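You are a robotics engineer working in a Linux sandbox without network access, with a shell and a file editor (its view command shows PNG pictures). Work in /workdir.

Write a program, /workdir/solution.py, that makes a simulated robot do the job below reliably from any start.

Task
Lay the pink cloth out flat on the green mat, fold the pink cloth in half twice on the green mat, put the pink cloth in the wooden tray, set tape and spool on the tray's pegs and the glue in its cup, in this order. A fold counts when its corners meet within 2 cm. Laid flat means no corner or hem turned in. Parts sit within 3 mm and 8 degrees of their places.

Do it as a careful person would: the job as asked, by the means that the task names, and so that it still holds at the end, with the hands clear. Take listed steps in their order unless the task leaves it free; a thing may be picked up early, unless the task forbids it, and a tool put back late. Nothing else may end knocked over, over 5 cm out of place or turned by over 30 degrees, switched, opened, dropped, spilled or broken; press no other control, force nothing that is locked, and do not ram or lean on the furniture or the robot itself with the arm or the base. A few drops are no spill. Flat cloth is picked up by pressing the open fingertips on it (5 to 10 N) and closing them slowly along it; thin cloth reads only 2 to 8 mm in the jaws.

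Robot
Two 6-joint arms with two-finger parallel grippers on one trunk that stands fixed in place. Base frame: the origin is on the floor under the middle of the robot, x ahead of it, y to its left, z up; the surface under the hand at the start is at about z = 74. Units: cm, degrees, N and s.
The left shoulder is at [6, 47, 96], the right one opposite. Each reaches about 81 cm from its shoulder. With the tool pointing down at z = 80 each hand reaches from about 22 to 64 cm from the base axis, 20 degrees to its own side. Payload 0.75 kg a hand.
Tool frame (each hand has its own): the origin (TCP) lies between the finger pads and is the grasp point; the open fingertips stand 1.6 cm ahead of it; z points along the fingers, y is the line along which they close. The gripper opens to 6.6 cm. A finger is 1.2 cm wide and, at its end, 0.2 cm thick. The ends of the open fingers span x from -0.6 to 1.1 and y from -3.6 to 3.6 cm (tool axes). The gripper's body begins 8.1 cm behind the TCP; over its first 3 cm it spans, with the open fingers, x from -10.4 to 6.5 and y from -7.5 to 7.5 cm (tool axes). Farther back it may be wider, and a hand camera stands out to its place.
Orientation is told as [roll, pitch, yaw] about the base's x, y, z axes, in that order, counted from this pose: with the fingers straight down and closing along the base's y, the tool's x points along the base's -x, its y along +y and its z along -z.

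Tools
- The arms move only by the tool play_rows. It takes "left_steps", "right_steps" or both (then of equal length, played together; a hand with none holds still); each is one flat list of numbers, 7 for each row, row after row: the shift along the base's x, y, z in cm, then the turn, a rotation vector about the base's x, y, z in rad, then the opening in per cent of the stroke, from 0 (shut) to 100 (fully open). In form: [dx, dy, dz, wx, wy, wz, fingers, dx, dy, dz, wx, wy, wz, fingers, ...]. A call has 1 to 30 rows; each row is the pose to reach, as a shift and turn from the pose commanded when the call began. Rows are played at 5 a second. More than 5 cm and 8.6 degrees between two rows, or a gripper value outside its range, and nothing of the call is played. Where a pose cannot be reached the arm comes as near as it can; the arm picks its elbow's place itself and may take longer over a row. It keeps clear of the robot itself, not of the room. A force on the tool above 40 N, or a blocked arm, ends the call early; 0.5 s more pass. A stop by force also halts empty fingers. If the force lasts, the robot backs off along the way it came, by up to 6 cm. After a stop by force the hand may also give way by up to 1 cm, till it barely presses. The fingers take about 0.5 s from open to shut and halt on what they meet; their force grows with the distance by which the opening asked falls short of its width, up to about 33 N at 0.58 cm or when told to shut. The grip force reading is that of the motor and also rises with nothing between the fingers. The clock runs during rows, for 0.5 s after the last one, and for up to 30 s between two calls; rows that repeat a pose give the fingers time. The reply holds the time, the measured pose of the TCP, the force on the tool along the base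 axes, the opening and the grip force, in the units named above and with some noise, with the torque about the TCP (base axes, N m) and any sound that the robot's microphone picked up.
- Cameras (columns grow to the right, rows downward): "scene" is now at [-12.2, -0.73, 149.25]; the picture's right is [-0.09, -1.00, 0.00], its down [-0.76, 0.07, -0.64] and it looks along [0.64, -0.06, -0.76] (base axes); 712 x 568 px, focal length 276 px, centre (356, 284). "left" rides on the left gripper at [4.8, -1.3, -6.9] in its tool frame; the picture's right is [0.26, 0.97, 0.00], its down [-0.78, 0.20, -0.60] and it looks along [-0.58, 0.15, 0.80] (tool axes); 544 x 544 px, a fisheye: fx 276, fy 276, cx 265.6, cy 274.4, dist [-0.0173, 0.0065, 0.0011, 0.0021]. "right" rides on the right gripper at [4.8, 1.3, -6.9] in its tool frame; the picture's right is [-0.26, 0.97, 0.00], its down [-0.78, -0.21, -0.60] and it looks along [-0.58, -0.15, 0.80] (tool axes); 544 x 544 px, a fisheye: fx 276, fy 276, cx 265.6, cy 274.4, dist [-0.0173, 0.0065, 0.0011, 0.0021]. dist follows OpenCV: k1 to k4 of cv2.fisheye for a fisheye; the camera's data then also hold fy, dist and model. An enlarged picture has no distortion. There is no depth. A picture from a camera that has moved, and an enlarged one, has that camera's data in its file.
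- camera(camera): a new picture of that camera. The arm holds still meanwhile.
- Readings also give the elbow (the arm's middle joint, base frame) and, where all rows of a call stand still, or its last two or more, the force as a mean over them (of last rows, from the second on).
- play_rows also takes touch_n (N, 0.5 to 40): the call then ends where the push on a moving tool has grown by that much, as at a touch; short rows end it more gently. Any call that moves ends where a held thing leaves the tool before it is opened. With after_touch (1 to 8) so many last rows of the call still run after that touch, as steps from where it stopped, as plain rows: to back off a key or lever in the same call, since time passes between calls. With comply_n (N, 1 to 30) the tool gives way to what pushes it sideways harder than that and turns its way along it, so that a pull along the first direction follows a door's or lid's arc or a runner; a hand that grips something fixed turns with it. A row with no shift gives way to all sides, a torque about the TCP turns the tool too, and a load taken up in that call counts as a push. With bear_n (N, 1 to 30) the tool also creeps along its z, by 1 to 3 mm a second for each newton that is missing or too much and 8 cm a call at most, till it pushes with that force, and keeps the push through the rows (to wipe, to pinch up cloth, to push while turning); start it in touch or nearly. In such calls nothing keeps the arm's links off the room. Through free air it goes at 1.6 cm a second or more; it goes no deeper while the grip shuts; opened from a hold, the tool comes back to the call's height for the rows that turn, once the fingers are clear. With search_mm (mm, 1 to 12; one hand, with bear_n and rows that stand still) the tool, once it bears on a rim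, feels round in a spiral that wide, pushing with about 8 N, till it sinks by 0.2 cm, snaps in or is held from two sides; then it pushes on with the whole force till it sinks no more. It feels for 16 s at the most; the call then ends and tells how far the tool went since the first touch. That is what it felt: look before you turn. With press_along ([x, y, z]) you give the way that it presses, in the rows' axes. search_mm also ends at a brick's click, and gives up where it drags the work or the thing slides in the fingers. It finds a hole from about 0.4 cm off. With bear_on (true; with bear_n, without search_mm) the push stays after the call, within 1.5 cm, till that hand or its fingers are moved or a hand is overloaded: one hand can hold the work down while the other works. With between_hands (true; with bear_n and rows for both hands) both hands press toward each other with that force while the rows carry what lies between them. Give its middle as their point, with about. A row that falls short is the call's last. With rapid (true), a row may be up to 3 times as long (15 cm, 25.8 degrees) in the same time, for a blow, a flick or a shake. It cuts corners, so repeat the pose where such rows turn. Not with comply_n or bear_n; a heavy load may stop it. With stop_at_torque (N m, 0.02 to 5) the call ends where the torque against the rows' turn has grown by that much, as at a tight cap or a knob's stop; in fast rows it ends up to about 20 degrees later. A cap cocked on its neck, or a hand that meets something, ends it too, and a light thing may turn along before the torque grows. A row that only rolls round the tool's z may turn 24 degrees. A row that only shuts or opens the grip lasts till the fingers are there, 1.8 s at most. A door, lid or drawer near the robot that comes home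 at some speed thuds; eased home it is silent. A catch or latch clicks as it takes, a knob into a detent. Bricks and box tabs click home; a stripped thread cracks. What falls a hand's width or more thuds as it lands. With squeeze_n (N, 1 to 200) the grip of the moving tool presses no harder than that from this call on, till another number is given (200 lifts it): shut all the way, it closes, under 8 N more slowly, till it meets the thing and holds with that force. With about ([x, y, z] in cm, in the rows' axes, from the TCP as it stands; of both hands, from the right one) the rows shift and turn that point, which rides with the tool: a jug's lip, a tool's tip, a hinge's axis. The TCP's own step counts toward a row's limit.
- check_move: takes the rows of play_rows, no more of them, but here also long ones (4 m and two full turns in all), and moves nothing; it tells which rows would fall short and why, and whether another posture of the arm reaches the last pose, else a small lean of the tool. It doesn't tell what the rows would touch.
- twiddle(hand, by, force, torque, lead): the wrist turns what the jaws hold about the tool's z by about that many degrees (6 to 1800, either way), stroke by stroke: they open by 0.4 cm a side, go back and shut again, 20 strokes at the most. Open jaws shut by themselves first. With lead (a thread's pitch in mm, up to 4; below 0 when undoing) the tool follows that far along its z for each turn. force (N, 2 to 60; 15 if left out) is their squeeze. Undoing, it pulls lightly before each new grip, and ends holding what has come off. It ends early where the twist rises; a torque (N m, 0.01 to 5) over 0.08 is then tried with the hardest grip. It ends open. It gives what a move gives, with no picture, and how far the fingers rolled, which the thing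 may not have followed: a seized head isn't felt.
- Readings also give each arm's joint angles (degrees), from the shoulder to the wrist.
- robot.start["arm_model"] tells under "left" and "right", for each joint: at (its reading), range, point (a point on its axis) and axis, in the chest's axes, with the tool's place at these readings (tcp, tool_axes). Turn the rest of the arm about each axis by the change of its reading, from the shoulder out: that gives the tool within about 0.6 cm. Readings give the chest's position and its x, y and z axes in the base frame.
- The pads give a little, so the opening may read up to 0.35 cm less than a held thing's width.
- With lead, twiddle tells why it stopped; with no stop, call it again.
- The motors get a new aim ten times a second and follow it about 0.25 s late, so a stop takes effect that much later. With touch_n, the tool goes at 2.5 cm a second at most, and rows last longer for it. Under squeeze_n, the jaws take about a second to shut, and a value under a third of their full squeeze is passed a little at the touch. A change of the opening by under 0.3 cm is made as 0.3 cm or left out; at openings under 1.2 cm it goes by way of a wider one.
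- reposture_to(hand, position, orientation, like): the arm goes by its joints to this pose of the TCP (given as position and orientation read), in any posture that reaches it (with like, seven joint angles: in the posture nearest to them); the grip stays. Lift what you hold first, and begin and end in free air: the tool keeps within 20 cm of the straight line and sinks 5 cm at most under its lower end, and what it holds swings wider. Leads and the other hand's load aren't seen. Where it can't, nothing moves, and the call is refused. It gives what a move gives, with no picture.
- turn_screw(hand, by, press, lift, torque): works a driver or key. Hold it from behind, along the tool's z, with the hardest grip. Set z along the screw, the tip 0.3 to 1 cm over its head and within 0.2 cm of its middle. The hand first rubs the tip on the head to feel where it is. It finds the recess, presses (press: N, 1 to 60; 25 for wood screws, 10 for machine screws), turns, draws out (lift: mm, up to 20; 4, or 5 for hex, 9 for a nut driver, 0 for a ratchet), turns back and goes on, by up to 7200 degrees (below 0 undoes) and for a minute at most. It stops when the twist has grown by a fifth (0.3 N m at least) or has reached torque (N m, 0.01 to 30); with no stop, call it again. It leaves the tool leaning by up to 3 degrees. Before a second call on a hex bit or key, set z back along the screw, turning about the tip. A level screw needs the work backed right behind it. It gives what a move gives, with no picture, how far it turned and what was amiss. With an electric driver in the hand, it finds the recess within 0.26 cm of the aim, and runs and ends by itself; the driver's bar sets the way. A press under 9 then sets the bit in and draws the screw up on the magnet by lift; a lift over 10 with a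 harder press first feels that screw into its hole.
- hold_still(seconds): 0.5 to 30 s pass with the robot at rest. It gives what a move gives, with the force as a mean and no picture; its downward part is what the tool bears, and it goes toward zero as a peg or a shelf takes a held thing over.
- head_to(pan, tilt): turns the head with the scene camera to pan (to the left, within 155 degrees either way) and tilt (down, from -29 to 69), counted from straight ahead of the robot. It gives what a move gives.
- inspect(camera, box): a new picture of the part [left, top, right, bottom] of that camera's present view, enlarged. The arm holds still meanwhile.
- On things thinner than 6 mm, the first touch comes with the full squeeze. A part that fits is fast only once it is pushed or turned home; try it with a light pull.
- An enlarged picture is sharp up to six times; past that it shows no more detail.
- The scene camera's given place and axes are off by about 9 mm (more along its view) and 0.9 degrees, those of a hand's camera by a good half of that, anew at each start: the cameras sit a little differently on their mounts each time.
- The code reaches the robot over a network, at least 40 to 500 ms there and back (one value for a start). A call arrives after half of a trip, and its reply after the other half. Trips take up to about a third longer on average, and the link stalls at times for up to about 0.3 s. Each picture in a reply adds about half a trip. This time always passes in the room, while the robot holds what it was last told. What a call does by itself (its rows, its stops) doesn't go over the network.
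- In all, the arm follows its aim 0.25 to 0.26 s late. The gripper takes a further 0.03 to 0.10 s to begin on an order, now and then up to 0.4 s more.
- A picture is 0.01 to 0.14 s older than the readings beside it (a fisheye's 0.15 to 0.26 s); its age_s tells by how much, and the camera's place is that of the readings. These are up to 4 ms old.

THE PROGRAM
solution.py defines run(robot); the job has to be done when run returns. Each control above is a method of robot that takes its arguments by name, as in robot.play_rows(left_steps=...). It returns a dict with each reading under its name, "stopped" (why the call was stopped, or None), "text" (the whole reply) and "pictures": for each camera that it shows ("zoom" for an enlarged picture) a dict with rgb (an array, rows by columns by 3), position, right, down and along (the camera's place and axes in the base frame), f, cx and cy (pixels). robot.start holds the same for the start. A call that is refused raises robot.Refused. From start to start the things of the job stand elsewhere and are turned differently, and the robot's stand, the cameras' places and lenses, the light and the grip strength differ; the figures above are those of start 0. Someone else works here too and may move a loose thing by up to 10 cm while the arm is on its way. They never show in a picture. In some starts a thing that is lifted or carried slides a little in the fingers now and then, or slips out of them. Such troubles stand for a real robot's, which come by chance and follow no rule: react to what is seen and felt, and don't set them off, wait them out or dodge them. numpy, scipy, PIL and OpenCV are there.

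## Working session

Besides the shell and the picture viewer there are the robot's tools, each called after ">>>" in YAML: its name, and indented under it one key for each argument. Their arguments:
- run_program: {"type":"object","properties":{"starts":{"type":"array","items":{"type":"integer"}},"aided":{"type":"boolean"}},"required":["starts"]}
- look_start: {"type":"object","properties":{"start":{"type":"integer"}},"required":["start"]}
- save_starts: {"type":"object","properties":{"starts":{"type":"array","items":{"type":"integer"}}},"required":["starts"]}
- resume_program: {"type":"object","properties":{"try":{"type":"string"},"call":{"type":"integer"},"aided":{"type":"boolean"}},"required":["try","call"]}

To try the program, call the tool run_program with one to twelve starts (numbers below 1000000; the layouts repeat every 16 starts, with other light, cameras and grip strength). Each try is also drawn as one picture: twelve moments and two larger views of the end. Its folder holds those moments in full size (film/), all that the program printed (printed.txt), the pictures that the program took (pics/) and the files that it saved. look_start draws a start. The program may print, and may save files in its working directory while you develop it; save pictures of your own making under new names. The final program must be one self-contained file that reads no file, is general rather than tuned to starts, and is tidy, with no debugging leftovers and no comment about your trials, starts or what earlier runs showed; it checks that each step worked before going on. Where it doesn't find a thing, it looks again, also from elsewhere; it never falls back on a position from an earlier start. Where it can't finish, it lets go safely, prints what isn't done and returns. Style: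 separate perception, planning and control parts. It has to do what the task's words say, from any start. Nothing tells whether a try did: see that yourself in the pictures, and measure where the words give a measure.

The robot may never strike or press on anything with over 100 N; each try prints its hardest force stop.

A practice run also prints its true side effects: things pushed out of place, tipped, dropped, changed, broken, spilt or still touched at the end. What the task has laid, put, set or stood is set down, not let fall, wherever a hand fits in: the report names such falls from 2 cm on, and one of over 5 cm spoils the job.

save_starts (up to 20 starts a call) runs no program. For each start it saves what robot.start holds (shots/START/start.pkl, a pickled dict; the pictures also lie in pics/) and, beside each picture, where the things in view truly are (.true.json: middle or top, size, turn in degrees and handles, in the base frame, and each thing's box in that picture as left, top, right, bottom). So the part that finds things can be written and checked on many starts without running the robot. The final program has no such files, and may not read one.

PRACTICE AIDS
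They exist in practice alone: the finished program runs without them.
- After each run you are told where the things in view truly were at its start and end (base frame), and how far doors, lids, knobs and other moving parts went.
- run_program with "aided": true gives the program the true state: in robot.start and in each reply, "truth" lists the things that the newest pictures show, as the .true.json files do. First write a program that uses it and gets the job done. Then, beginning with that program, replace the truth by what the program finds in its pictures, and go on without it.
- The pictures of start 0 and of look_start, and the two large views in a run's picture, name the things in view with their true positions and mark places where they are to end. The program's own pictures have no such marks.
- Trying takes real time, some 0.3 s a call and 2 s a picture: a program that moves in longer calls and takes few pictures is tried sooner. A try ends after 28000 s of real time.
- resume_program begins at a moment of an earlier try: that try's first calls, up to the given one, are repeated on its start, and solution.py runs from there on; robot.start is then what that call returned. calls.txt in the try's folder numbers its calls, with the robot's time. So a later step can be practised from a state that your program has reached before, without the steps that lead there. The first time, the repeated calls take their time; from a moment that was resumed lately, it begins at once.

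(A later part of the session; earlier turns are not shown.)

```bash
cd /workdir; cat src/60_control.py src/75_fold.py
```

```text
# ======================================================================== control

class Rig:
    """Moves the hands in true coordinates and takes calibrated pictures."""

    def __init__(self, robot):
        self.robot, self.reply = robot, robot.start
        self.arms = {side: Arm(side, robot.start) for side in SIDES}
        self.lag = {side: np.zeros(6) for side in SIDES}
        self.opening = {side: STROKE for side in SIDES}
        self.empty = {side: 0.0 for side in SIDES}
        self.aim = {}
        for side, arm in self.arms.items():
            p, R = arm.read_pose(robot.start)
            self.aim[side] = Place(p + R @ TIPS, bearing(-R[:, 0]))
        self.scene = View(robot.start["pictures"]["scene"])
        self.mat = self.tray = None
        self.standing = {}

    # ---- readings

    def joints(self, side):
        arm = self.arms[side]
        return arm.inverse(*arm.read_pose(self.reply))

    def pose(self, side):
        return self.arms[side].true_pose(self.joints(side))

    def place(self, side):
        return self.aim[side]._replace(p=self.tips(side))

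    def tips(self, side):
        p, R = self.pose(side)
        return p + R @ TIPS

    def width(self, side):
        return self.reply[side + "_width"]

    # ---- pictures

    def scene_view(self, points):
        """An enlarged picture of the scene camera that shows these points."""
        pixels = self.scene.pixels(points)
        size = np.array(self.scene.rgb.shape[1::-1])
        box = np.r_[np.clip(pixels.min(0), 0, size - 20), np.clip(pixels.max(0), 20, size)]
        reply = self.robot.inspect(camera="scene", box=[int(v) for v in box])
        return View(reply["pictures"]["zoom"]).posed(self.scene.p, self.scene.R)

    def table_view(self, centre, half, height=5.0):
        half = np.broadcast_to(half, 2)
        return self.scene_view([at(centre[:2] + half * [i, j], z) for i in (-1, 1) for j in (-1, 1)
                                for z in (TABLE_Z, TABLE_Z + height)])

    def hand_view(self, side, learn=False):
        """A hand camera's picture; with learn, the mat in it also refines the arm's model."""
        arm = self.arms[side]
        view = View(self.robot.camera(camera=side)["pictures"][side])
        if learn:
            guess = arm.corrected(view)
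            located = locate_on_mat(guess, self.mat)
            if located and (len(arm.sightings) < 3 or norm(located.p - guess.p) < 1.0):
                if len(arm.tip_rays) < 5 and self.width(side) > STROKE - 0.1:
                    arm.learn_fingertips(view)
                arm.learn(view, located)
        return arm.corrected(view)

    def survey(self):
        """Finds the tray, to the right of the mat, and the feet of the parts; the right hand is to be parked."""
        centre = self.mat.to_base([0.0, -38.0])
        for half in ((28.0, 30.0), (36.0, 42.0)):
            view = self.table_view(centre, half, 10.0)
            tray = find_tray(view, centre)
            if tray is not None:
                break
            self.go("right", self.rest_place("right").moved([-6.0, -14.0, 6.0]))
        else:
            raise Trouble("the tray is not in view")
        self.tray, self.standing = tray, {}
        for part in PARTS:
            self.spot(view, part, tray.to_base([-14.0, 0.0]), 32.0)

    def spot(self, view, part, centre, half):
        """Notes where a part stands, if this view shows it on the table, the mat or the tray."""
        foot = find_part(view, part, centre, half)
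        if foot is None or self.level_at(foot) != TABLE_Z:
            foot = find_part(view, part, centre, half, TRAY_Z) if foot is None else foot
            foot = None if foot is None else find_part(view, part, foot, 2.0, self.level_at(foot))
        if foot is not None:
            self.standing[part] = foot

    def level_at(self, xy):
        x, y = self.tray.to_local(xy)
        if TRAY_NEAR - 1.0 < x < TRAY_HALF and abs(y) < TRAY_HALF + 1.0:
            return TRAY_Z
        return MAT_Z if np.abs(self.mat.to_local(xy)).max() < MAT_HALF else TABLE_Z

    def room(self, side):
        return Room(self.arms[side], self.tray, self.standing, self.tips(OTHER[side]))

    # ---- motion

    def _leg(self, starts, ends, speed):
        """Joint readings for the rows of one straight leg, the same number for each hand."""
        turns = {s: self.arms[s].way_round(starts[s], ends[s]) for s in ends}
        size = max(max(norm(ends[s].p - starts[s].p), abs(turns[s]) / 3,
                       norm(np.subtract(ends[s][2:], starts[s][2:])) / 3) for s in ends)
        count = 2 + int(size / 1.5)
        tracks, effort = {}, np.full(count - 1, 1e-6)
        for side, end in ends.items():
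            tracks[side] = self.arms[side].track(starts[side], end, turns[side], count)
            p, R = self.arms[side].forward(tracks[side])
            angles = np.linalg.norm(turn_vector(R[1:] @ R[:-1].transpose(0, 2, 1)), axis=1)
            effort = np.max([effort, np.linalg.norm(np.diff(p, axis=0), axis=1) / speed, np.degrees(angles) / 6.8], 0)
        run = np.r_[0.0, np.cumsum(effort)]
        marks = np.linspace(0.0, run[-1], math.ceil(run[-1]) + 1)
        return {s: np.array([np.interp(marks, run, joint) for joint in t.T]).T for s, t in tracks.items()}

    def _commands(self, side, track):
        """Commanded joints for a track, led ahead of it by each joint's friction band."""
        now = self.joints(side)
        fade = np.clip(1.0 - np.arange(len(track)) / min(len(track) - 1, 6), 0.0, 1.0)[:, None]
        track = track + fade * (now - track[0])
        lags, anchor = [self.lag[side]], now.copy()
        for q in track[1:]:
            moves = np.abs(q - anchor) > 0.001
            lags.append(np.where(moves, np.sign(q - anchor) * Arm.FRICTION, lags[-1]))
            anchor[moves] = q[moves]
        self.lag[side] = lags[-1]
        return track + np.array(lags)

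    def follow(self, paths, speed=3.6, settle=0, opening=None, may_stop=False, **options):
        """Moves one or both hands through lists of places; speed is in cm a row."""
        starts, legs = {side: self.place(side) for side in paths}, []
        for ends in zip(*paths.values()):
            ends = dict(zip(paths, ends))
            legs.append(self._leg(starts, ends, speed))
            starts = ends
        poses = {}
        for side in paths:
            track = np.vstack([legs[0][side][:1]] + [leg[side][1:] for leg in legs])
            poses[side] = self._commands(side, track)
            self.aim[side] = starts[side]
            if opening is not None:
                self.opening[side] = opening
        while self._too_long(poses).any():
            gaps = np.nonzero(self._too_long(poses))[0]
            poses = {s: np.insert(q, gaps + 1, (q[gaps] + q[gaps + 1]) / 2, 0) for s, q in poses.items()}
        poses = {s: self.arms[s].forward(np.vstack([q] + [q[-1:]] * settle)) for s, q in poses.items()}
        count = len(next(iter(poses.values()))[0]) - 1
        bounds = np.linspace(0, count, math.ceil(count / 30) + 1).round().astype(int)
        for first, last in zip(bounds[:-1], bounds[1:]):
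            rows = {side: np.c_[p[first + 1:last + 1] - p[first], turn_vector(R[first + 1:last + 1] @ R[first].T),
                                np.full(last - first, self.opening[side])] for side, (p, R) in poses.items()}
            stopped = self.play(rows, **options)
            if stopped:
                for side in paths:
                    self.lag[side] = np.zeros(6)
                    self.aim[side] = self.place(side)._replace(heading=bearing(self.pose(side)[1][:, 1]) - 90.0)
                if may_stop:
                    return stopped
                raise Trouble(stopped)
        return None

    def _too_long(self, commands):
        long = False
        for side, q in commands.items():
            p, R = self.arms[side].forward(q)
            turns = np.linalg.norm(turn_vector(R[1:] @ R[:-1].transpose(0, 2, 1)), axis=1)
            long = long | (np.linalg.norm(np.diff(p, axis=0), axis=1) > 4.9) | (np.degrees(turns) > 8.4)
        return long

    def play(self, rows, **options):
        """Plays rows whose last column is the opening in cm; returns why it stopped, if it did."""
        scale = [1, 1, 1, 1, 1, 1, 100.0 / STROKE]
        steps = {side + "_steps": [round(float(v), 5) for v in (np.asarray(r) * scale).ravel()]
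                 for side, r in rows.items()}
        self.reply = self.robot.play_rows(**steps, **options)
        return self.reply["stopped"]

    def go(self, side, *places, **options):
        return self.follow({side: places}, **options)

    def reach(self, side, place, tolerance, tries=3, speed=2.0):
        """Goes to a place and corrects until the hand is there."""
        for _ in range(tries):
            if norm(self.tips(side) - place.p) < tolerance:
                break
            self.go(side, place, settle=1, speed=speed)

    def home_in(self, places, tolerance, slack=0.0):
        """Comes down to places the same way each time, so that the joints' friction repeats, till they are met.

        Up to slack is borne in other directions than that in which the fingers close.
        """
        def is_met(side, place):
            miss = self.tips(side) - place.p
            return abs(miss[:2] @ toward(place.heading + 90.0)) < tolerance and norm(miss) < max(tolerance, slack)

        for _ in range(4):
            backs = {side: at(0.8 * toward(self.arms[side].azimuth(p.p) + 140.0), 1.1) for side, p in places.items()}
            self.follow({side: [p.moved(backs[side])._replace(roll=p.roll + 1.5), p] for side, p in places.items()},
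                        speed=0.7, settle=1)
            places = {side: place for side, place in places.items() if not is_met(side, place)}
            if not places:
                break

    def sink(self, side, depth, **options):
        """Goes slowly straight down, with no allowance for joints that turn round."""
        depths = np.linspace(0.0, depth, 2 + int(depth / 0.2))[1:]
        return self.play({side: [[0, 0, -d, 0, 0, 0, self.opening[side]] for d in depths]}, **options)

    def fingers(self, sides, *openings, **options):
        """Works the fingers through these openings while the hands stand still."""
        for side in sides:
            self.opening[side] = openings[-1]
        return self.play({side: [[0, 0, 0, 0, 0, 0, w] for w in openings] for side in sides}, **options)

    def rest_place(self, side):
        p = at(self.arms[side].shoulder[:2] + 27.0 * toward(-SIGN[side] * 8.0), 102.0)
        return Place(p, self.arms[side].azimuth(p))

    def way_up(self, side, z):
        """Places that lift a hand to at least this height, and then to where it can turn clear of the other one."""
        start, away = self.place(side), (self.tips(side) - self.tips(OTHER[side]))[:2]
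        top = self.arms[side].upright(start).at_height(max(start.p[2], z))
        return [start.at_height(min(start.p[2] + 4.0, top.p[2])), top.moved(at(unit(away) * np.clip(27.0 - norm(away), 0.0, 8.0), 0.0))]

    def park(self, *sides):
        """Lifts open hands and takes them out of the scene camera's way."""
        paths = {side: self.way_up(side, 86.0) + [self.rest_place(side)] for side in sides
                 if norm(self.tips(side) - self.rest_place(side).p) > 2.0}
        if paths:
            self.follow(paths, may_stop=True)
        for side in paths:
            twist, bend = self.reply[side + "_joint angles"][4:6]
            if abs(twist) > 60.0 or bend < 20.0 or norm(self.tips(side) - self.rest_place(side).p) > 5.0:
                self.untangle(side)

    def untangle(self, side):
        """Brings an arm that has stuck, or whose wrist has turned over, to its rest place in its usual posture."""
        rest = self.rest_place(side)
        self.go(side, self.place(side).at_height(max(self.tips(side)[2], 97.0)), may_stop=True)
        self.reply = self.robot.reposture_to(hand=side, position=[float(v) for v in rest.p + TIP_AHEAD * UP],
                                             orientation=[0.0, 0.0, rest.heading],
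                                             like=list(self.robot.start[side + "_joint angles"]))
        self.lag[side], self.aim[side] = np.zeros(6), rest

    def gather(self, sides, opening):
        """Presses the open fingertips on the table and closes them slowly along it."""
        width = self.opening[sides[0]]
        closing = np.linspace(width, opening, 1 + math.ceil((width - opening) / 0.9))
        if self.fingers(sides, *[width] * 11, *closing, opening, opening, bear_n=6.0, press_along=DOWNWARD):
            self.fingers(sides, opening, opening)

    def shut(self, *sides):
        if self.fingers(sides, 0.0):
            self.fingers(sides, 0.0)

    def holds(self, side):
        return self.opening[side] == 0.0 and self.width(side) > self.empty[side] + 0.105

    def let_go_safely(self):
        """Lowers what the hands hold until it is borne, opens them and takes them away."""
        try:
            for side in SIDES:
                if self.holds(side):
                    self.go(side, self.place(side).at_height(TABLE_Z + 1.5), speed=1.0, touch_n=8.0, may_stop=True)
            self.fingers(SIDES, STROKE)
            self.park(*SIDES)
        except (Trouble, self.robot.Refused) as trouble:
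            print("could not take the hands away:", trouble)

    # ---- calibration

    def calibrate(self):
        """Ties the scene camera and both arms to the mat, whose lines give true poses."""
        self.follow({side: [self.rest_place(side)] for side in SIDES}, opening=0.0, settle=3)
        self.empty = {side: self.width(side) for side in SIDES}
        self.scene = View(self.robot.camera(camera="scene")["pictures"]["scene"])
        mat = find_mat(self.scene)
        if mat is None:
            raise Trouble("the mat is not in view")
        view = self.table_view(mat.origin, MAT_HALF + 4.0, 0.0)
        mat = find_mat(view) or mat
        fit = fit_grid(view, mat.yaw, rough=False)
        if fit is not None:
            R, phase, height = fit
            view = view.posed(at(view.p, MAT_Z + height), turn("z", mat.yaw) @ R)
            mat = mat._replace(origin=(find_mat(view) or mat).origin)
            mat = mat._replace(origin=mat.to_base(wrap(mat.to_local(view.p) - phase, 2.0)))
            self.scene = self.scene.posed(view.p, view.R)
        self.mat = mat
        near = ((-15, 16, 86, 0), (-14, 17, 82, 55), (6, 17, 83, -10), (-3, 15, 79, -45), (-3, 4, 84, -35))
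        turns = {"left": (0, 1, 2, 3, 4), "right": (4, 3, 2, 1, 0)}
        for step in range(len(near)):
            paths = {}
            for side in SIDES:
                x, y, z, spin = near[turns[side][step]]
                p = at(mat.to_base([x, SIGN[side] * y]), z)
                paths[side] = [Place(p, self.arms[side].azimuth(p) + SIGN[side] * spin)]
            self.follow(paths, opening=STROKE, settle=2)
            for side in SIDES:
                self.hand_view(side, learn=True)
        if min(len(arm.sightings) for arm in self.arms.values()) < 2:
            raise Trouble("the hand cameras do not see the mat")
        self.park(*SIDES)
        self.survey()


class Folder(ClothHands):
    """Folds the open cloth into a strip, and the strip into a packet."""
    STRIP_BERTHS = (7.5, 5.8, 8.6, 6.6)      # where the arch is raised, try by try: not every spot lifts both layers

    def __init__(self, rig, patience):
        super().__init__(rig)
        self.patience = patience

    def checked(self, folds):
        """How the cloth lies, if it is folded truly this often."""
        sheet = Sheet(self.look(), self.rig.mat)
        if (sheet.flaw_as_folded(folds) if folds else sheet.flaw_as_open() / 1.7) > self.patience:
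            raise Spoilt(f"the cloth does not lie true after {folds} folds")
        if sheet.extent > MAT_HALF:
            raise Spoilt("the cloth is not on the mat")
        return sheet

    def attempt(self, step, folds):
        """Does a step on the cloth, which is folded this often; again after a mishap that left it so."""
        for tries in range(4):
            sheet = self.checked(folds)
            try:
                return step(sheet, tries)
            except Trouble as trouble:
                print("folding:", trouble)
                self.put_down()
        raise Spoilt("the cloth could not be picked up")

    def run(self):
        self.attempt(self.fold_once, 0)
        self.attempt(self.fold_again, 1)
        self.checked(2)

    def near_grips(self, sheet, berth):
        grips = [plan_bite(self.rig.room(side), sheet.outline, near_nook(sheet, side), berth) for side in SIDES]
        if not all(grips):
            raise Spoilt("the cloth is out of place")
        return grips

    def fold_once(self, sheet, tries):
        if not self.take(sheet.outline, self.near_grips(sheet, ARCH_BERTH + 1.2 * (tries % 2))):
            raise Trouble("a corner is not in the hand")
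        self.turn_over(sheet, self.overhangs(sheet), 0.5)

    def fold_again(self, strip, tries):
        """Turns the strip lengthwise, takes its near end, and turns that over onto the far end."""
        goal = room_on_mat(self.rig.mat, (46.5, -3.0), (CLOTH / 2, CLOTH / 4))
        if norm(strip.corners.mean(0) - goal) > 2.5 or strip.sides[0] < strip.sides[1]:
            self.turn_strip(strip, goal)
            strip = self.checked(1)
        berth = self.STRIP_BERTHS[tries]
        if not self.take(strip.outline, [leaning_apart(grip, berth) for grip in self.near_grips(strip, berth)], 1.8):
            raise Trouble("a corner is not in the hand")
        overhangs = self.overhangs(strip)
        self.check_layers(near_nook(strip, "left"), overhangs[0][0])
        self.turn_over(strip, overhangs, 0.8)

    def turn_strip(self, strip, goal):
        """Slides the strip to the goal, its crease to the right."""
        middle, k = strip.corners.mean(0), int(strip.sides[0] > strip.sides[1])
        way = bearing(strip.middles[k] - strip.middles[k + 2]) % 360.0

        def places(u):
            now = way + u * (180.0 + self.rig.mat.yaw - way)
            return {side: Place(at(middle + u * (goal - middle) + SIGN[side] * (11.0 + 0.3 * u) * toward(now), MAT_Z),
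                                now - (260.0 if side == "left" else 90.0)) for side in SIDES}

        self.slide_round(strip.outline, places)

    def overhangs(self, sheet):
        """For each hand that has just taken a near corner, how far that stands out backward and outward."""
        rig, middle = self.rig, sheet.corners.mean(0)
        view, overhangs = rig.table_view(sheet.middles[1], (8.0, sheet.sides[1] / 2 + 5.0)), []
        for side in SIDES:
            nook, tips = near_nook(sheet, side), rig.tips(side)
            outline = find_cloth(view, middle, 30.0, tips[2])
            seen = outline.overhang(tips[:2], -nook.along, -nook.inward) if outline else None
            overhangs.append(np.array([TAIL, BITE - 0.5]) if seen is None else np.clip(seen, 0.5, (4.5, 3.2)))
        return overhangs

    def check_layers(self, nook, tail):
        """Lifts the left hand's corner a little, to see that no layer stays behind."""
        rig, start = self.rig, self.rig.place("left")
        rig.go("left", start.moved(at(2.0 * nook.along + 1.2 * nook.inward, 5.0)), speed=1.5, settle=1)
        if self.look().depth(start.p[:2] - 0.7 * tail * nook.along) > -2.2:
            rig.go("left", start.moved(at(-0.5 * nook.inward, 0.0)), speed=1.5, settle=1)
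            raise Trouble("a layer is not in the hand")

    def turn_over(self, sheet, overhangs, left_weight):
        """Lifts the near end, which draws the cloth straight, sees where the far end then lies, and lays it on that.

        The weight tells how much the left corner counts where both cannot be met.
        """
        rig = self.rig
        pair = LeaningPair(rig, toward(rig.mat.yaw))
        pair.span = min(sheet.sides[1], CLOTH) - overhangs[0][1] - overhangs[1][1] - 0.2

        def far_end(sheet):
            """The bar's middle and heading with the held corners on the far ones."""
            across = unit(sheet.corners[0] - sheet.corners[3])
            left, right = (sheet.corners[k] - tail * toward(bearing(across) - 90.0) - SIGN[side] * 0.87 * bite * across
                           for side, k, (tail, bite) in zip(SIDES, (0, 3), overhangs))
            half = unit(left - right) * pair.span / 2
            return left_weight * (left - half) + (1.0 - left_weight) * (right + half), bearing(half) - 90.0

        goal, heading = far_end(sheet)
        raised = goal - (CLOTH - 3.0) * toward(heading)
        pair.follow(pair.places(pair.middle, 5.0, 15.0), pair.places((pair.middle + raised) / 2, 9.5, 40.0, heading),
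                    pair.places(raised, 15.0, 70.0, heading), speed=1.7, settle=2)
        goal, pair.heading = far_end(Sheet(self.look(), rig.mat))
        pair.set_down(goal, ((13.0, 13.0, 100.0), (7.0, 9.5, 125.0)))
        self.release(*SIDES)


class Stower(ClothHands):
    """Scoops up the folded cloth by its crease and draws it into the tray, with the right hand."""
    SIDE = "right"
    ROLL = 30.0

    def run(self, patience):
        rig = self.rig
        self.turn_packet(Sheet(self.look(), rig.mat))
        for _ in range(4):
            rig.survey()
            packet, tray = Sheet(self.look(), rig.mat), rig.tray
            if np.abs(tray.to_local(packet.outline.points)).max(1).min() < TRAY_HALF + 4.0:
                self.fetch(packet.outline, tray)
                break
            if packet.flaw_as_folded(2) > patience + 0.3:
                break
            try:
                self.take_packet(packet)
                self.draw_into(tray)
            except Trouble as trouble:
                print("stowing:", trouble)
            self.put_down()
            if self.is_stowed(patience):
                return
        raise Spoilt("the cloth does not lie folded in the tray")

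    def is_stowed(self, patience):
        self.rig.survey()
        tray = self.rig.tray
        outline = find_cloth(self.rig.table_view(tray.origin, 22.0), tray.origin, 22.0, TRAY_Z + 0.4)
        packet = outline and Sheet(outline, tray)
        return bool(packet) and packet.extent < TRAY_HALF - 0.5 and packet.flaw_as_folded(2) < patience + 0.3

    def turn_packet(self, packet):
        """Slides the packet toward the tray, so that its last crease faces that."""
        middle, goal = packet.corners.mean(0), self.rig.tray.to_base([-2.5, 32.0])
        way = bearing(packet.corners[0] - packet.corners[2])

        def places(u):
            now = way + u * (self.rig.tray.yaw + 135.0 - way)
            return {side: Place(at(middle + u * (goal - middle) + SIGN[side] * (8.0 + 0.3 * u) * toward(now), MAT_Z),
                                now - 90.0, 0.0, -SIGN[side] * 20.0) for side in SIDES}

        self.slide_round(packet.outline, places)

    def take_packet(self, packet):
        self.scoop(packet.outline, packet.edge_middle(2), packet.inwards[2], self.ROLL, 2.9)
        if not self.lift([self.SIDE], 2.0):
            raise Trouble("the packet is not in the hand")

    def draw_into(self, tray):
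        """The cloth trails on the table and over the rim, so that its layers stay together."""
        rig, side = self.rig, self.SIDE

        def place(x, y, z):
            return Place(at(tray.to_base([x, y]), z), tray.yaw, 0.0, self.ROLL)

        high = MAT_Z + 7.0
        rig.go(side, rig.place(side).at_height(high), place(1.0, 25.0, high), speed=2.0)
        tray = fit_tray(rig.table_view(tray.to_base([-16.0, 0.0]), 20.0), tray) or find_tray(rig.table_view(tray.origin, 30.0), tray.origin) or tray
        rig.go(side, place(1.0, 13.0, high), speed=2.0)
        low = place(1.0, -7.25, TRAY_Z + 1.3)
        rig.go(side, place(1.0, -0.25, TRAY_Z + 4.8), low, speed=1.5, settle=1)
        rig.fingers([side], 2.0)
        rig.go(side, place(1.0, -9.25, TRAY_Z + 2.8), place(1.0, -10.75, TRAY_Z + 6.3), place(1.0, -10.75, TRAY_Z + 13.0),
               speed=1.0)

    def fetch(self, outline, tray):
        """Takes a cloth that lies badly in or by the tray back to the mat."""
        rig, side = self.rig, self.SIDE
        spots = np.mgrid[-7.0:7.1:1.0, -7.0:30.1:1.0].reshape(2, -1).T
        spots = tray.to_base(spots[np.abs(spots[:, 1] - TRAY_HALF) > 5.0])
        spot = max(spots, key=outline.depth)
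        place = plan_touch(rig.arms[side], spot, tray.yaw)
        if place and outline.depth(spot) > 0.0 and self.take(outline, [Grip(side, place.moved(0.6 * UP))]):
            over_mat = Place(at(rig.mat.origin, MAT_Z + 30.0), tray.yaw)
            rig.go(side, rig.place(side).at_height(over_mat.p[2]), over_mat, over_mat.moved([0.0, -6.0, -26.0]), may_stop=True)
        self.put_down()
```

```bash
cd /workdir; cat src/50_plan.py src/70_spread.py
```

```text
# ======================================================================== planning: cloth

PINCH_WIDTH = 6.2
ARCH_WIDTH = 2.4                 # the fingers close to this to raise an arch
BLADE_WIDTH = 4.2                # their opening while one of them slips under it
ARCH_BERTH = 5.5                 # from a corner to the arch
ARCH_INSET = 2.2                 # from the edge to the fingertips that raise it
PINCH_BERTH = 8.0                # a pinch that is nearer to a corner may leave it curled
BITE = 2.4                       # from the edge to the fingertips that hold it
TAIL = 2.0                       # from the corner, along the edge, to fingertips that hold it by its faces
LOOSE_TAIL = 3.0                 # the same at the corner of a flap, which may be curled
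ASKEW_TAIL = 7.0                 # the same where a diagonal is to be missed, so that the other corners hang apart
LEAN = 45.0
SKIM = 0.35                      # how high over the floor a sliding finger is told to be


class Nook(NamedTuple):
    """A corner of the cloth and one of its two edges: the way along that edge, and the way inward from it."""
    xy: np.ndarray
    along: np.ndarray
    inward: np.ndarray

    def point(self, along, depth):
        return self.xy + along * self.along + depth * self.inward


def nook_at(outline, corner, way, distance):
    """The edge that leaves a corner counter-clockwise (1) or clockwise (-1), as it runs at about this distance."""
    edge = np.roll(outline.points, -np.linalg.norm(outline.points - corner.xy, axis=1).argmin(), 0)[::way]
    lengths = np.linalg.norm(edge - corner.xy, axis=1)
    near, far = (edge[np.argmax(lengths > distance + k * PINCH_WIDTH / 2)] for k in (-1, 1))
    along = unit(far - near)
    return Nook(near + along * ((corner.xy - near) @ along), along, toward(bearing(along) + way * 90.0))


def near_nook(sheet, side):
    """The near corner of a rectangle on this hand's side, with its side edge."""
    near, far, edge = (1, 0, 0) if side == "left" else (2, 3, 2)
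    return Nook(sheet.corners[near], unit(sheet.corners[far] - sheet.corners[near]), sheet.inwards[edge])


def standing_on(xy, heading, tilt):
    """The place at which the fingertips' lowest edge touches the mat at this point."""
    edge = turn("ZY", [heading, -tilt]) @ TOOL_DOWN @ [0.55 * np.clip(tilt / 6.0, -1.0, 1.0), 0.0, 0.0]
    return Place(at(xy, MAT_Z) - edge, heading, tilt)


def plan_touch(arm, xy, heading):
    """The most upright place with both fingertips on the mat about this point, or None if it is out of reach."""
    tilt = arm.level_tilt(at(xy, MAT_Z + 3.0), heading)
    if tilt is None or abs(arm.spin(xy, heading)) > Arm.MOST_SPIN:
        return None
    return standing_on(xy, heading, tilt)


class Blade(NamedTuple):
    """A hand that is rolled over to one side, so that its lower finger can slide under the cloth."""
    arm: Arm
    heading: float
    roll: float

    def place(self, xy, height, width):
        """The hand's place with its lower fingertip this high over a point of the mat."""
        place = Place(at(xy, MAT_Z + height), self.heading, 0.0, self.roll)
        R = self.arm.rotation(place)
        return place.moved(R[:, 1] * np.sign(R[2, 1]) * width / 2 + 0.6 * abs(R[2, 0]) * UP)


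def blade_toward(arm, way, roll):
    """The blade whose fingers point along this bearing."""
    return Blade(arm, way - math.copysign(90.0, roll), roll)


class Stroke(NamedTuple):
    """The way on which a blade's lower finger crosses the cloth's edge at this point, along a floor at this level."""
    blade: Blade
    edge: np.ndarray
    inward: np.ndarray
    floor: float

    def slant(self):
        """Pushing straight out from its shoulder the arm would dig the finger in, so the way goes more across."""
        off = wrap(bearing(self.inward) - self.blade.arm.azimuth(self.edge))
        return math.copysign(np.clip(85.0 - abs(off), 0.0, 38.0), off)

    def point(self, depth):
        return self.edge + depth * toward(bearing(self.inward) + self.slant()) / math.cos(math.radians(self.slant()))

    def place(self, depth, height, width):
        return self.blade.place(self.point(depth), self.floor - MAT_Z + height, width)


class Grip(NamedTuple):
    """How a hand takes the cloth: it presses its open fingertips on it at stand, and closes them.

    With no blade that is a pinch. With one it only raises an arch in the edge; the blade then slips
    under the arch and along to the corner, and holds that by its faces, which leaves no crease.
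    """
    side: str
    stand: Place
    cost: float = 0.0
    nook: Nook = None
    blade: Blade = None
    tail: float = TAIL

    def costing(self, more):
        return self._replace(cost=self.cost + more)


def cheapest(grips):
    return min(filter(None, grips), key=lambda grip: grip.cost, default=None)


def plan_pinch(room, outline, nook, distance, inset=BITE, swings=(0, 180, 20, -20, 160, -160)):
    """The pinch that closes along a nook's edge, this far from its corner, or None."""
    def fingertips(shift):
        return [nook.point(distance + k * PINCH_WIDTH / 2, shift) for k in (-1, 1)]

    def depth(shift):
        return min(inset, *map(outline.depth, fingertips(shift)))

    arm, shift = room.arm, max(np.arange(1.0, 6.0, 0.1), key=lambda s: depth(s) - 0.1 * s)
    cost = 6.0 * outline.roughness([nook.xy, *fingertips(shift)], 1.0) + 3.0 * max(1.5 - depth(shift), 0.0)
    stands = [plan_touch(arm, nook.point(distance, shift), bearing(nook.inward) + swing) for swing in swings]
    return cheapest(Grip(arm.side, stand, cost + (abs(stand.tilt) + abs(arm.spin(stand.p, stand.heading)) / 4.0
                                                  + 8.0 * rank) / 40.0, nook)
                    for rank, stand in enumerate(stands) if stand and room.hand_clearance(stand, PINCH_WIDTH) > 0.3)


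def plan_bite(room, outline, nook, berth=ARCH_BERTH, tail=TAIL, either_way=False):
    """The grip on a nook's edge by its faces, or None. The hand leans to its own side, unless either way will do."""
    arch = plan_pinch(room, outline, nook, berth, ARCH_INSET, (0, 180, 15, -15, 165, -165))
    if arch is None or outline.depth(nook.point(berth, -3.0)) > -1.5:
        return None
    tail = next((t for t in np.arange(tail, berth, 0.3) if outline.depth(nook.point(t, BITE)) > 1.3), berth)
    own = -SIGN[arch.side]
    rolls = [own * LEAN, own * (LEAN - 9.0)] + [-own * LEAN, -own * (LEAN - 9.0), own * (LEAN - 15.0)] * either_way
    for swing, roll in itertools.product((0.0, 15.0, -15.0, 30.0, -30.0), rolls):
        blade = blade_toward(room.arm, bearing(nook.inward) + swing, roll)
        mouth, corner = blade.place(nook.point(berth, -2.0), 0.1, BLADE_WIDTH), blade.place(nook.point(tail, BITE), 0.6, 1.0)
        rising = [corner.moved(9.0 * u * UP)._replace(roll=(1.0 - u) * roll) for u in (0.3, 0.6, 1.0)]
        if (room.arm.can_take(corner, *rising) and room.arm.can_take(mouth)
                and min(room.hand_clearance(place, BLADE_WIDTH) for place in (mouth, corner)) > 0.3):
            return arch._replace(blade=blade, tail=tail).costing(abs(swing) / 30.0 + (LEAN - abs(roll)) / 20.0)
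    return None


def leaning_apart(grip, berth):
    """The grip for a narrow strip, where the hands must lean apart; that makes the fingertips creep inward."""
    return grip._replace(stand=standing_on(grip.nook.point(berth, ARCH_INSET - 0.6), bearing(grip.nook.inward), 33.0))


def corner_grips(room, outline, corner, tail, cost):
    """The best grip by the faces and the best pinch on each edge of a loose corner; a pinch may catch other layers."""
    def bite(way, berth):
        grip = plan_bite(room, outline, nook_at(outline, corner, way, berth), berth, tail, either_way=True)
        return grip and grip.costing(0.2 * (berth - ARCH_BERTH))

    def pinch(way, berth):
        grip = plan_pinch(room, outline, nook_at(outline, corner, way, berth), berth)
        return grip and grip.costing(4.0 + 0.5 * (PINCH_BERTH - berth))

    grips = [cheapest(bite(way, berth) for berth in {max(ARCH_BERTH, tail), ASKEW_TAIL}) for way in (1, -1)]
    grips += [cheapest(pinch(way, berth) for berth in (PINCH_BERTH, PINCH_BERTH - 2.0)) for way in (1, -1)]
    return [grip.costing(cost + max(corner.angle - 95.0, 0.0) / 20.0) for grip in grips if grip]


def heap_grips(room, outline, preferred):
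    """Grips on a heap; smooth flaps that stand out cost least, as do those in the preferred direction."""
    def cost(corner):
        offset = corner.xy - outline.middle
        return max(corner.angle - 70.0, 0.0) / 40.0 - 0.1 * norm(offset) - 0.2 * offset @ preferred

    corners = sorted(outline.corners(150.0), key=cost)[:5] or [outline.farthest(lambda p: -p[:, 0])]
    return [grip for corner in corners for grip in corner_grips(room, outline, corner, LOOSE_TAIL, cost(corner))]


def far_tip(outline, held):
    return outline.farthest(lambda p: np.linalg.norm(p - held, axis=1))


def tip_grips(room, outline, held, tail):
    """Grips on the corners of a trail that lie farthest from where it was held."""
    tip = far_tip(outline, held)
    corners = [tip] + [corner for corner in outline.corners() if norm(corner.xy - tip.xy) > 3.0]
    shortfalls = [norm(tip.xy - held) - norm(corner.xy - held) for corner in corners]
    return [grip for corner, short in zip(corners, shortfalls) if short < 4.0
            for grip in corner_grips(room, outline, corner, tail, 0.6 * short)]


def trailing_grips(room, outline, held, other):
    """Grips on the corners of a cloth laid down from two points; best is a neighbour of the corner still held."""
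    along = unit(other - held)
    deepest = np.abs(cross2(along, outline.points - held)).max()
    grips = []
    for corner in outline.corners(155.0):
        offset = corner.xy - held
        depth, beyond = abs(cross2(along, offset)), max(norm(offset) - CLOTH, 0.0)
        if norm(offset) > 17.0 and depth > 0.6 * deepest:
            cost = 0.2 * (offset @ along) + 0.6 * (deepest - depth) + 1.2 * beyond
            grips += corner_grips(room, outline, corner, ASKEW_TAIL if beyond > 2.0 else LOOSE_TAIL, cost)
    return grips


def open_ends(outline):
    """The hems that are likely to be whole ends, each with the bearing that it faces.

    The far end is where the hands let go last; unless the cloth is nearly open, its edge is a crease.
    """
    ends = [(wrap(bearing(hem.second.xy - hem.first.xy) - 90.0), hem) for hem in find_hems(outline) if hem.doubt < 11.0]
    return [(facing, hem) for facing, hem in ends if abs(facing) > 60.0 or outline.area > 0.85 * CLOTH ** 2]


def end_grips(rooms, outline):
    """The best pair of grips on the side hems at one end of the cloth, or None; the near end is preferred."""
    options = []
    for facing, hem in open_ends(outline):
        corners = [(hem.first, -1), (hem.second, 1)][::1 if abs(facing) > 60.0 else -1]
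        awkward = np.interp(abs(facing), (20.0, 90.0, 160.0), (2.5, 5.0, 0.0))
        bites, pinches = [], []
        for side, (corner, way) in zip(SIDES, corners):
            berth = max(ARCH_BERTH, 1.4 * corner.cut + 3.3)
            bites.append(plan_bite(rooms[side], outline, nook_at(outline, corner, way, berth), berth))
            berth = max(PINCH_BERTH, berth)
            pinches.append(plan_pinch(rooms[side], outline, nook_at(outline, corner, way, berth), berth))
        options += [(hem.doubt + awkward + extra + sum(grip.cost for grip in grips), grips)
                    for extra, grips in ((0.0, bites), (6.0, pinches))
                    if all(grips) and norm(grips[0].stand.p - grips[1].stand.p) > 20.5]
    return min(options, key=lambda option: option[0])[1] if options else None


def room_on_mat(mat, handy, half_size):
    """The middle, nearest to a handy point, for a thing that is to lie well within the mat."""
    room = MAT_HALF - 2.5 - np.asarray(half_size)
    return mat.to_base(np.clip(mat.to_local(handy), -room, room))


def sideways_place(side, p, heading, phase):
    """A hand that leans to its own side, and is turned about its fingers by phase, its top going forward."""
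    R = turn("ZYX", [heading, 0.0, -SIGN[side] * LEAN]) @ TOOL_DOWN @ turn("z", -SIGN[side] * phase)
    heading, pitch, roll = Rotation.from_matrix(R @ TOOL_DOWN).as_euler("ZYX", degrees=True)
    return Place(p, heading, -pitch, roll)


# ======================================================================== the job: cloth

class ClothHands:
    """Finds the cloth, takes hold of it and lets go of it."""
    SCOOP_WIDTH = 3.5

    def __init__(self, rig):
        self.rig = rig

    def holding(self):
        return [side for side in SIDES if self.rig.holds(side)]

    def look(self):
        """The cloth's outline; where it is missing or cut off, the free hands leave and the view widens."""
        rig, centre = self.rig, np.array([47.0, 12.0])
        outline = find_cloth(rig.table_view(centre, (27.0, 48.0)), centre, 60.0)
        if outline is None or np.abs(outline.points - centre)[:, 1].max() > 47.0:
            rig.park(*[side for side in SIDES if side not in self.holding()])
            outline = find_cloth(rig.table_view(centre * [1, 0], (40.0, 75.0)), centre * [1, 0], 75.0)
        if outline is None:
            raise Trouble("the cloth is not in view")
        return outline

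    def hover(self, outline, places, opening):
        """Takes hands to just over these places, and makes sure that a loose cloth still lies as it did."""
        rig, loose = self.rig, not self.holding()
        rig.follow({side: rig.way_up(side, MAT_Z + 9.0) + [place.moved(9.0 * UP), place.moved(3.0 * UP)]
                    for side, place in places.items()}, opening=opening)
        if loose:
            now = find_cloth(rig.table_view(outline.middle, 32.0), outline.middle, 36.0)
            if now is not None and not outline.holds(now, 1.3):
                raise Trouble("the cloth has been moved")

    def take(self, outline, grips, arch_width=ARCH_WIDTH):
        """Takes the cloth with these grips, which are of one kind; tells whether all their hands hold it."""
        rig, sides = self.rig, [grip.side for grip in grips]
        self.hover(outline, {grip.side: grip.stand for grip in grips}, PINCH_WIDTH)
        rig.follow({grip.side: [grip.stand.moved(0.5 * UP)] for grip in grips}, speed=1.2, settle=1)
        if grips[0].blade is None:
            rig.gather(sides, 0.0)
            return self.lift(sides, 3.0)
        rig.gather(sides, arch_width)
        self.slip_under(grips)
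        return all(rig.holds(side) for side in sides)

    def slip_under(self, grips):
        """Hands that have just raised arches lean over, slide a finger under them, go on to the corners, and shut."""
        rig, depth, strokes = self.rig, BITE + 0.3, {}
        for grip in grips:
            edge = grip.nook.point((rig.tips(grip.side)[:2] - grip.nook.xy) @ grip.nook.along, 0.3)
            strokes[grip.side] = Stroke(grip.blade, edge, grip.nook.inward, rig.level_at(edge))
< truncated lines 298-306 >
...g.follow({side: [strokes[side].place(depth - 0.3, 0.6, BLADE_WIDTH), place]
                    for side, place in corners(0.7, BLADE_WIDTH).items()}, speed=0.8, settle=1)
        rig.follow({side: [place, corners(0.8, 1.0)[side]] for side, place in corners(0.8, 2.0).items()}, opening=2.0, speed=0.8)
        rig.shut(*strokes)

    def slide_in(self, strokes, width):
        """The lower fingers come down before the edge and cross it along the floor; if one catches, a little higher."""
        def paths(*steps):
            return {side: [stroke.place(depth, height, width) for depth, height in steps] for side, stroke in strokes.items()}

        rig = self.rig
        rig.follow(paths((-3.5, 2.5), (-2.0, 0.8)), opening=width, speed=2.0, settle=2)
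        if rig.follow(paths((-1.4, SKIM), (0.7, SKIM)), speed=0.5, touch_n=22.0, may_stop=True):
            rig.follow({side: [rig.place(side).moved(0.6 * UP), *path] for side, path in paths((0.7, SKIM + 0.3)).items()},
                       speed=0.5)

    def scoop(self, outline, point, inward, roll, depth):
        """The right hand, leaning back, slides its lower finger under a crease to this depth at this point, and shuts."""
        rig = self.rig
        stroke = Stroke(blade_toward(rig.arms["right"], bearing(inward), roll), point, inward, rig.level_at(point))
        stroke = stroke._replace(edge=2 * point + depth * inward - stroke.point(depth))
        self.hover(outline, {"right": stroke.place(-3.5, 0.0, self.SCOOP_WIDTH)}, self.SCOOP_WIDTH)
        self.slide_in({"right": stroke}, self.SCOOP_WIDTH)
        rig.go("right", stroke.place(depth, 0.4, self.SCOOP_WIDTH), speed=0.6, settle=1)
        rig.shut("right")

    def slide_round(self, outline, places):
        """Shut fingertips press lightly on the cloth and slide it; places tells where they are from 0 to 1 of the way."""
        rig, pressing = self.rig, dict(bear_n=2.0, press_along=DOWNWARD)
        self.hover(outline, places(0.0), 0.0)
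        rig.follow({side: [place.moved(1.1 * UP)] for side, place in places(0.0).items()}, speed=1.2, settle=1)
        rig.fingers(SIDES, *[0.0] * 9, **pressing)
        steps = [places(u) for u in np.linspace(0.0, 1.0, 7)[1:]]
        rig.follow({side: [step[side].at_height(rig.tips(side)[2]) for step in steps] for side in SIDES}, speed=1.3, **pressing)
        rig.park(*SIDES)

    def lift(self, sides, height):
        """Lifts hands that have just shut on the cloth; tells whether they all hold it."""
        rig = self.rig
        rig.follow({side: [rig.place(side).moved(height * UP)] for side in sides}, speed=1.5, may_stop=True)
        return all(rig.holds(side) for side in sides)

    def release(self, *sides, park=True, gap=1.4):
        """Opens the fingers; those of a hand that is rolled over open only by a gap, and are drawn out backward."""
        rig = self.rig
        rolled = [side for side in sides if abs(rig.aim[side].roll) > 20.0]
        for group, opening in (([side for side in sides if side not in rolled], PINCH_WIDTH),
                               ([side for side in rolled if rig.opening[side] < gap], gap)):
            if group:
                rig.fingers(group, opening)
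        if rolled:
            backs = {side: -unit(rig.pose(side)[1][:2, 2]) for side in rolled}
            rig.follow({side: [rig.place(side).moved(at(d * back, z)) for d, z in ((2.0, 1.0), (4.0, 2.0), (6.0, 6.0))]
                        for side, back in backs.items()}, speed=1.2, may_stop=True)
        if park:
            rig.park(*sides)

    def put_down(self):
        """Lowers whatever the hands still hold, and lets go of it."""
        rig, held = self.rig, self.holding()
        if any(rig.tips(side)[2] > MAT_Z + 4.0 for side in held):
            rig.follow({side: [rig.place(side).at_height(MAT_Z + 3.0)._replace(tilt=0.0)] for side in held}, may_stop=True)
        self.release(*SIDES)


class Pair:
    """Two upright hands on the cloth, which move like the ends of one bar so that the cloth is never twisted.

    The bar's heading is the way that it faces with the left hand on its left. The drape is the way
    in which the cloth leaves the hands: 0 is ahead, 90 downward and 180 backward.
    """
    drape = 90.0

    def __init__(self, rig):
        self.rig = rig
        left, right = (rig.tips(side)[:2] for side in SIDES)
        self.middle, self.heading, self.span = (left + right) / 2, bearing(left - right) - 90.0, norm(left - right)
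        self.offsets = {side: rig.aim[side].heading - self.heading for side in SIDES}

    def hand_place(self, side, p, heading, drape):
        return self.rig.arms[side].allowed(Place(p, heading + self.offsets[side]))

    def places(self, middle, height, drape=90.0, heading=None):
        heading = self.heading if heading is None else heading
        return {side: self.hand_place(side, at(middle + SIGN[side] * toward(heading + 90.0) * self.span / 2, MAT_Z + height),
                                      heading, drape) for side in SIDES}

    def follow(self, *steps, **options):
        self.rig.follow({side: [step[side] for step in steps] for side in SIDES}, **options)
        if not all(self.rig.holds(side) for side in SIDES):
            raise Trouble("the cloth has slipped out")

    def hang(self, middle, height):
        """Lifts the cloth clear of the table and turns the bar square to the mat."""
        turning = wrap(self.rig.mat.yaw - self.heading)
        steps = [self.places(self.middle + u * (middle - self.middle), np.interp(u, (0, 1), (12.0, height)),
                             np.interp(u, (-0.3, 0.7), (self.drape, 90.0)), self.heading + u * turning)
                 for u in (0.1, 0.35, 0.7, 1.0)]
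        self.heading += turning
        self.follow({side: self.rig.place(side).moved(4.0 * UP) for side in SIDES}, *steps, speed=3.0, settle=1)

    def stretch(self, most):
        """Draws the hands apart until the cloth between them is taut, or this long."""
        rig = self.rig
        for side in 3 * SIDES:
            before = self.span
            if before > most - 2.0:
                self.span = max(before, min(before + 1.0, most))
                return
            rig.fingers([side], *[0.0] * 10, bear_n=2.0, press_along=[0, SIGN[side], 0])
            self.span = norm(rig.tips("left") - rig.tips("right"))
            if self.span - before < 1.2:
                self.span -= 0.5
                return


class LeaningPair(Pair):
    """Two hands that hold the corners of one end by their faces; they lean outward and turn over with the cloth."""

    def __init__(self, rig, body):
        """Body is the way along the side hems from the corners that are held."""
        super().__init__(rig)
        self.drape = 0.0 if toward(self.heading) @ body > 0 else 180.0

    def hand_place(self, side, p, heading, drape):
        return sideways_place(side, p, heading, max(drape - self.drape, -60.0))

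    def set_down(self, goal, approach):
        """Lays the held end down going forward; the approach gives how far short of the goal it is, its height and drape."""
        steps = approach + ((2.5, 5.5, 148.0), (0.5, 3.0, 160.0))
        self.follow(*[self.places(goal - short * toward(self.heading), height, drape) for short, height, drape in steps],
                    speed=1.7, settle=1)
        self.follow(self.places(goal, 1.8, 160.0), speed=1.0, settle=1)


class Spreader(ClothHands):
    """Opens the cloth out by hanging it up and laying it down as a trail, from better grips each time."""
    # The way down on which the free hem is only just dragged, so that it cannot tuck itself under.
    DESCENT = ((34.5, 32.5, 90.0), (31.0, 31.0, 90.0), (27.0, 29.0, 90.0), (21.0, 25.0, 93.0), (15.0, 20.0, 98.0),
               (9.5, 13.5, 110.0), (5.5, 8.8, 130.0))
    ONE_LAYER = 0.215            # the most that a single layer reads between the fingers

    def __init__(self, rig, folded):
        super().__init__(rig)
        self.goal = room_on_mat(rig.mat, (47.0, -2.0), CLOTH / 2)
        self.preferred = unit([1.0, 1.0]) * folded       # where a folded cloth has its open corners
        self.lays = 0            # lays from two hands since the cloth was last taken as a heap
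        self.near_misses = 0     # lays that left the cloth nearly flat
        self.heaps = 0           # times that it was taken as a heap
        self.clean = []          # the hands that hold a corner and nothing else, the latest last

    def run(self):
        """Works on the cloth until it lies flat on the mat."""
        for _ in range(40):
            try:
                sheet = Sheet(self.look(), self.rig.mat)
                if self.is_flat(sheet) and self.is_placed(sheet):
                    return
                self.work_on(sheet)
            except Trouble as trouble:
                print("spreading:", trouble)
                self.put_down()
        raise Trouble("the cloth does not lie flat")

    def is_flat(self, sheet):
        """Handling leaves creases, so that small flaws count for less after several lays."""
        return sheet.flaw_as_open() < min(0.8 + 0.15 * self.near_misses, 1.6)

    def is_placed(self, sheet):
        rig = self.rig
        return (sheet.extent < MAT_HALF - 0.3 and norm(sheet.corners.mean(0) - self.goal) < 5.0
                and all(plan_bite(rig.room(side), sheet.outline, near_nook(sheet, side)) for side in SIDES))

    def work_on(self, sheet):
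        is_open = sheet.cover > (0.45 if self.lays else 0.6) and self.lays < (10 if sheet.cover > 0.85 else 5)
        grips = is_open and end_grips({side: self.rig.room(side) for side in SIDES}, sheet.outline)
        if grips:
            self.near_misses += sheet.flaw_as_open() < 2.5
            self.lays += 1
            self.lay_from_end(sheet.outline, grips)
        else:
            self.lays, self.clean = 0, []
            self.find_diagonal(sheet.outline)
            self.find_end()
            self.lays = 1

    def take_one_of(self, sides, outline, find, first=0):
        """One of these hands takes one of the grips that find offers, the cheapest first; returns that hand."""
        for tries in range(first, first + 3):
            grips = sorted((grip for side in sides for grip in find(self.rig.room(side), outline)), key=lambda grip: grip.cost)
            if not grips:
                break
            grip = grips[tries % len(grips)]
            self.clean = [side for side in self.clean if side != grip.side and self.rig.holds(side)]
            if self.take(outline, [grip]):
                thin = self.rig.width(grip.side) < self.rig.empty[grip.side] + self.ONE_LAYER
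                self.clean += [grip.side] * bool(grip.blade and grip.tail < ASKEW_TAIL and thin)
                return grip.side
            self.release(grip.side)
            outline = self.look()
        raise Trouble("the hand found no hold")

    def trail(self, side):
        """Hangs the cloth from one hand and lays it down behind that hand; returns its outline."""
        rig, sign = self.rig, SIGN[side]
        top, low = np.array([27.0, -sign * 13.0, 123.0]), np.array([67.0, sign * 13.0, MAT_Z + 2.0])
        top, low = (Place(p, -sign * 35.0) for p in (top, low))
        upright = rig.arms[side].upright(rig.place(side)).moved(8.0 * UP)
        rig.go(side, upright, upright.at_height(max(upright.p[2], 100.0)), top, settle=3)
        rig.go(side, low.moved(at(4.0 * unit((top.p - low.p)[:2]), 1.5)), low, speed=3.0)
        outline = self.look()
        if not rig.holds(side) or outline.depth(low.p) < -12.0:
            raise Trouble("the cloth has slipped out")
        return outline

    def find_diagonal(self, outline):
        """Passes the trail's tip from hand to hand until they hold it far apart, one of them by a corner alone."""
        side = self.take_one_of(SIDES, outline, lambda room, o: heap_grips(room, o, self.preferred), self.heaps // 2)
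        self.heaps, self.preferred = self.heaps + 1, np.zeros(2)
        for trails, least in enumerate((30.0, 30.0, 27.0, 25.0, 25.0)):
            outline, held = self.trail(side), self.rig.tips(side)[:2]
            length = norm(far_tip(outline, held).xy - held)
            if length < least:
                self.release(side)
                outline = self.look()
            tail = ASKEW_TAIL if self.clean and length > CLOTH + 4.0 else LOOSE_TAIL
            side = self.take_one_of([hand for hand in SIDES if hand not in self.holding()], outline,
                                    lambda room, o: tip_grips(room, o, held, tail))
            if len(self.holding()) == 2:
                if self.clean or trails >= 2:
                    self.clean = self.clean or [side]
                    return
                self.release(OTHER[side])
        raise Trouble("the cloth stays bunched")

    def lay_roughly(self, y, most):
        """Hangs the cloth from both hands, at most this far apart, and lays it down behind them."""
        pair = Pair(self.rig)
        pair.hang(np.array([32.0, y]), CLOTH + 1.0)
        pair.stretch(most)
        pair.follow(pair.places(np.array([25.0, y]), CLOTH), settle=4)
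        pair.follow(*[pair.places(np.array([x, y]), z) for x, z in ((33.0, 30.0), (44.0, 22.0), (57.0, 8.0), (64.0, 2.0))],
                    speed=2.5)
        if pair.span < 19.0:
            raise Trouble("the hands hold the cloth too close together")

    def find_end(self):
        """Lays the cloth from both hands; one keeps its corner and the other takes a trailing one, until a whole end trails."""
        rig, keeper = self.rig, self.clean[-1]
        for lays in range(4):
            picker = OTHER[keeper]
            self.lay_roughly(0.0, CLOTH + 3.0)
            outline, held, other = self.look(), rig.tips(keeper)[:2], rig.tips(picker)[:2]
            if lays == 3 or (outline.area > 0.5 * CLOTH ** 2 and any(abs(facing) > 140.0 for facing, _ in open_ends(outline))):
                break
            self.release(picker, park=False)
            self.take_one_of([picker], outline, lambda room, o: trailing_grips(room, o, held, other))
            keeper = self.clean[-1] if self.clean else picker
        self.release(*SIDES)

    def lay_from_end(self, outline, grips):
        """Hangs the cloth from both corners of one end, and lays it down so that it is drawn smooth at the last."""
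        if not self.take(outline, grips):
            raise Trouble("a corner is not in the hand")
        if grips[0].blade is None:
            self.lay_roughly(0.0, CLOTH - 2 * BITE)
        else:
            pair, ahead = LeaningPair(self.rig, grips[0].nook.along), toward(self.rig.mat.yaw)
            end = self.goal + (CLOTH / 2 - TAIL) * ahead
            pair.hang(end - 31.0 * ahead, CLOTH + 1.5)
            pair.stretch(CLOTH - 2 * BITE)
            pair.follow(pair.places(end - 37.5 * ahead, CLOTH + 1.0), speed=2.0, settle=4)
            pair.set_down(end, self.DESCENT)
        self.release(*SIDES)
```

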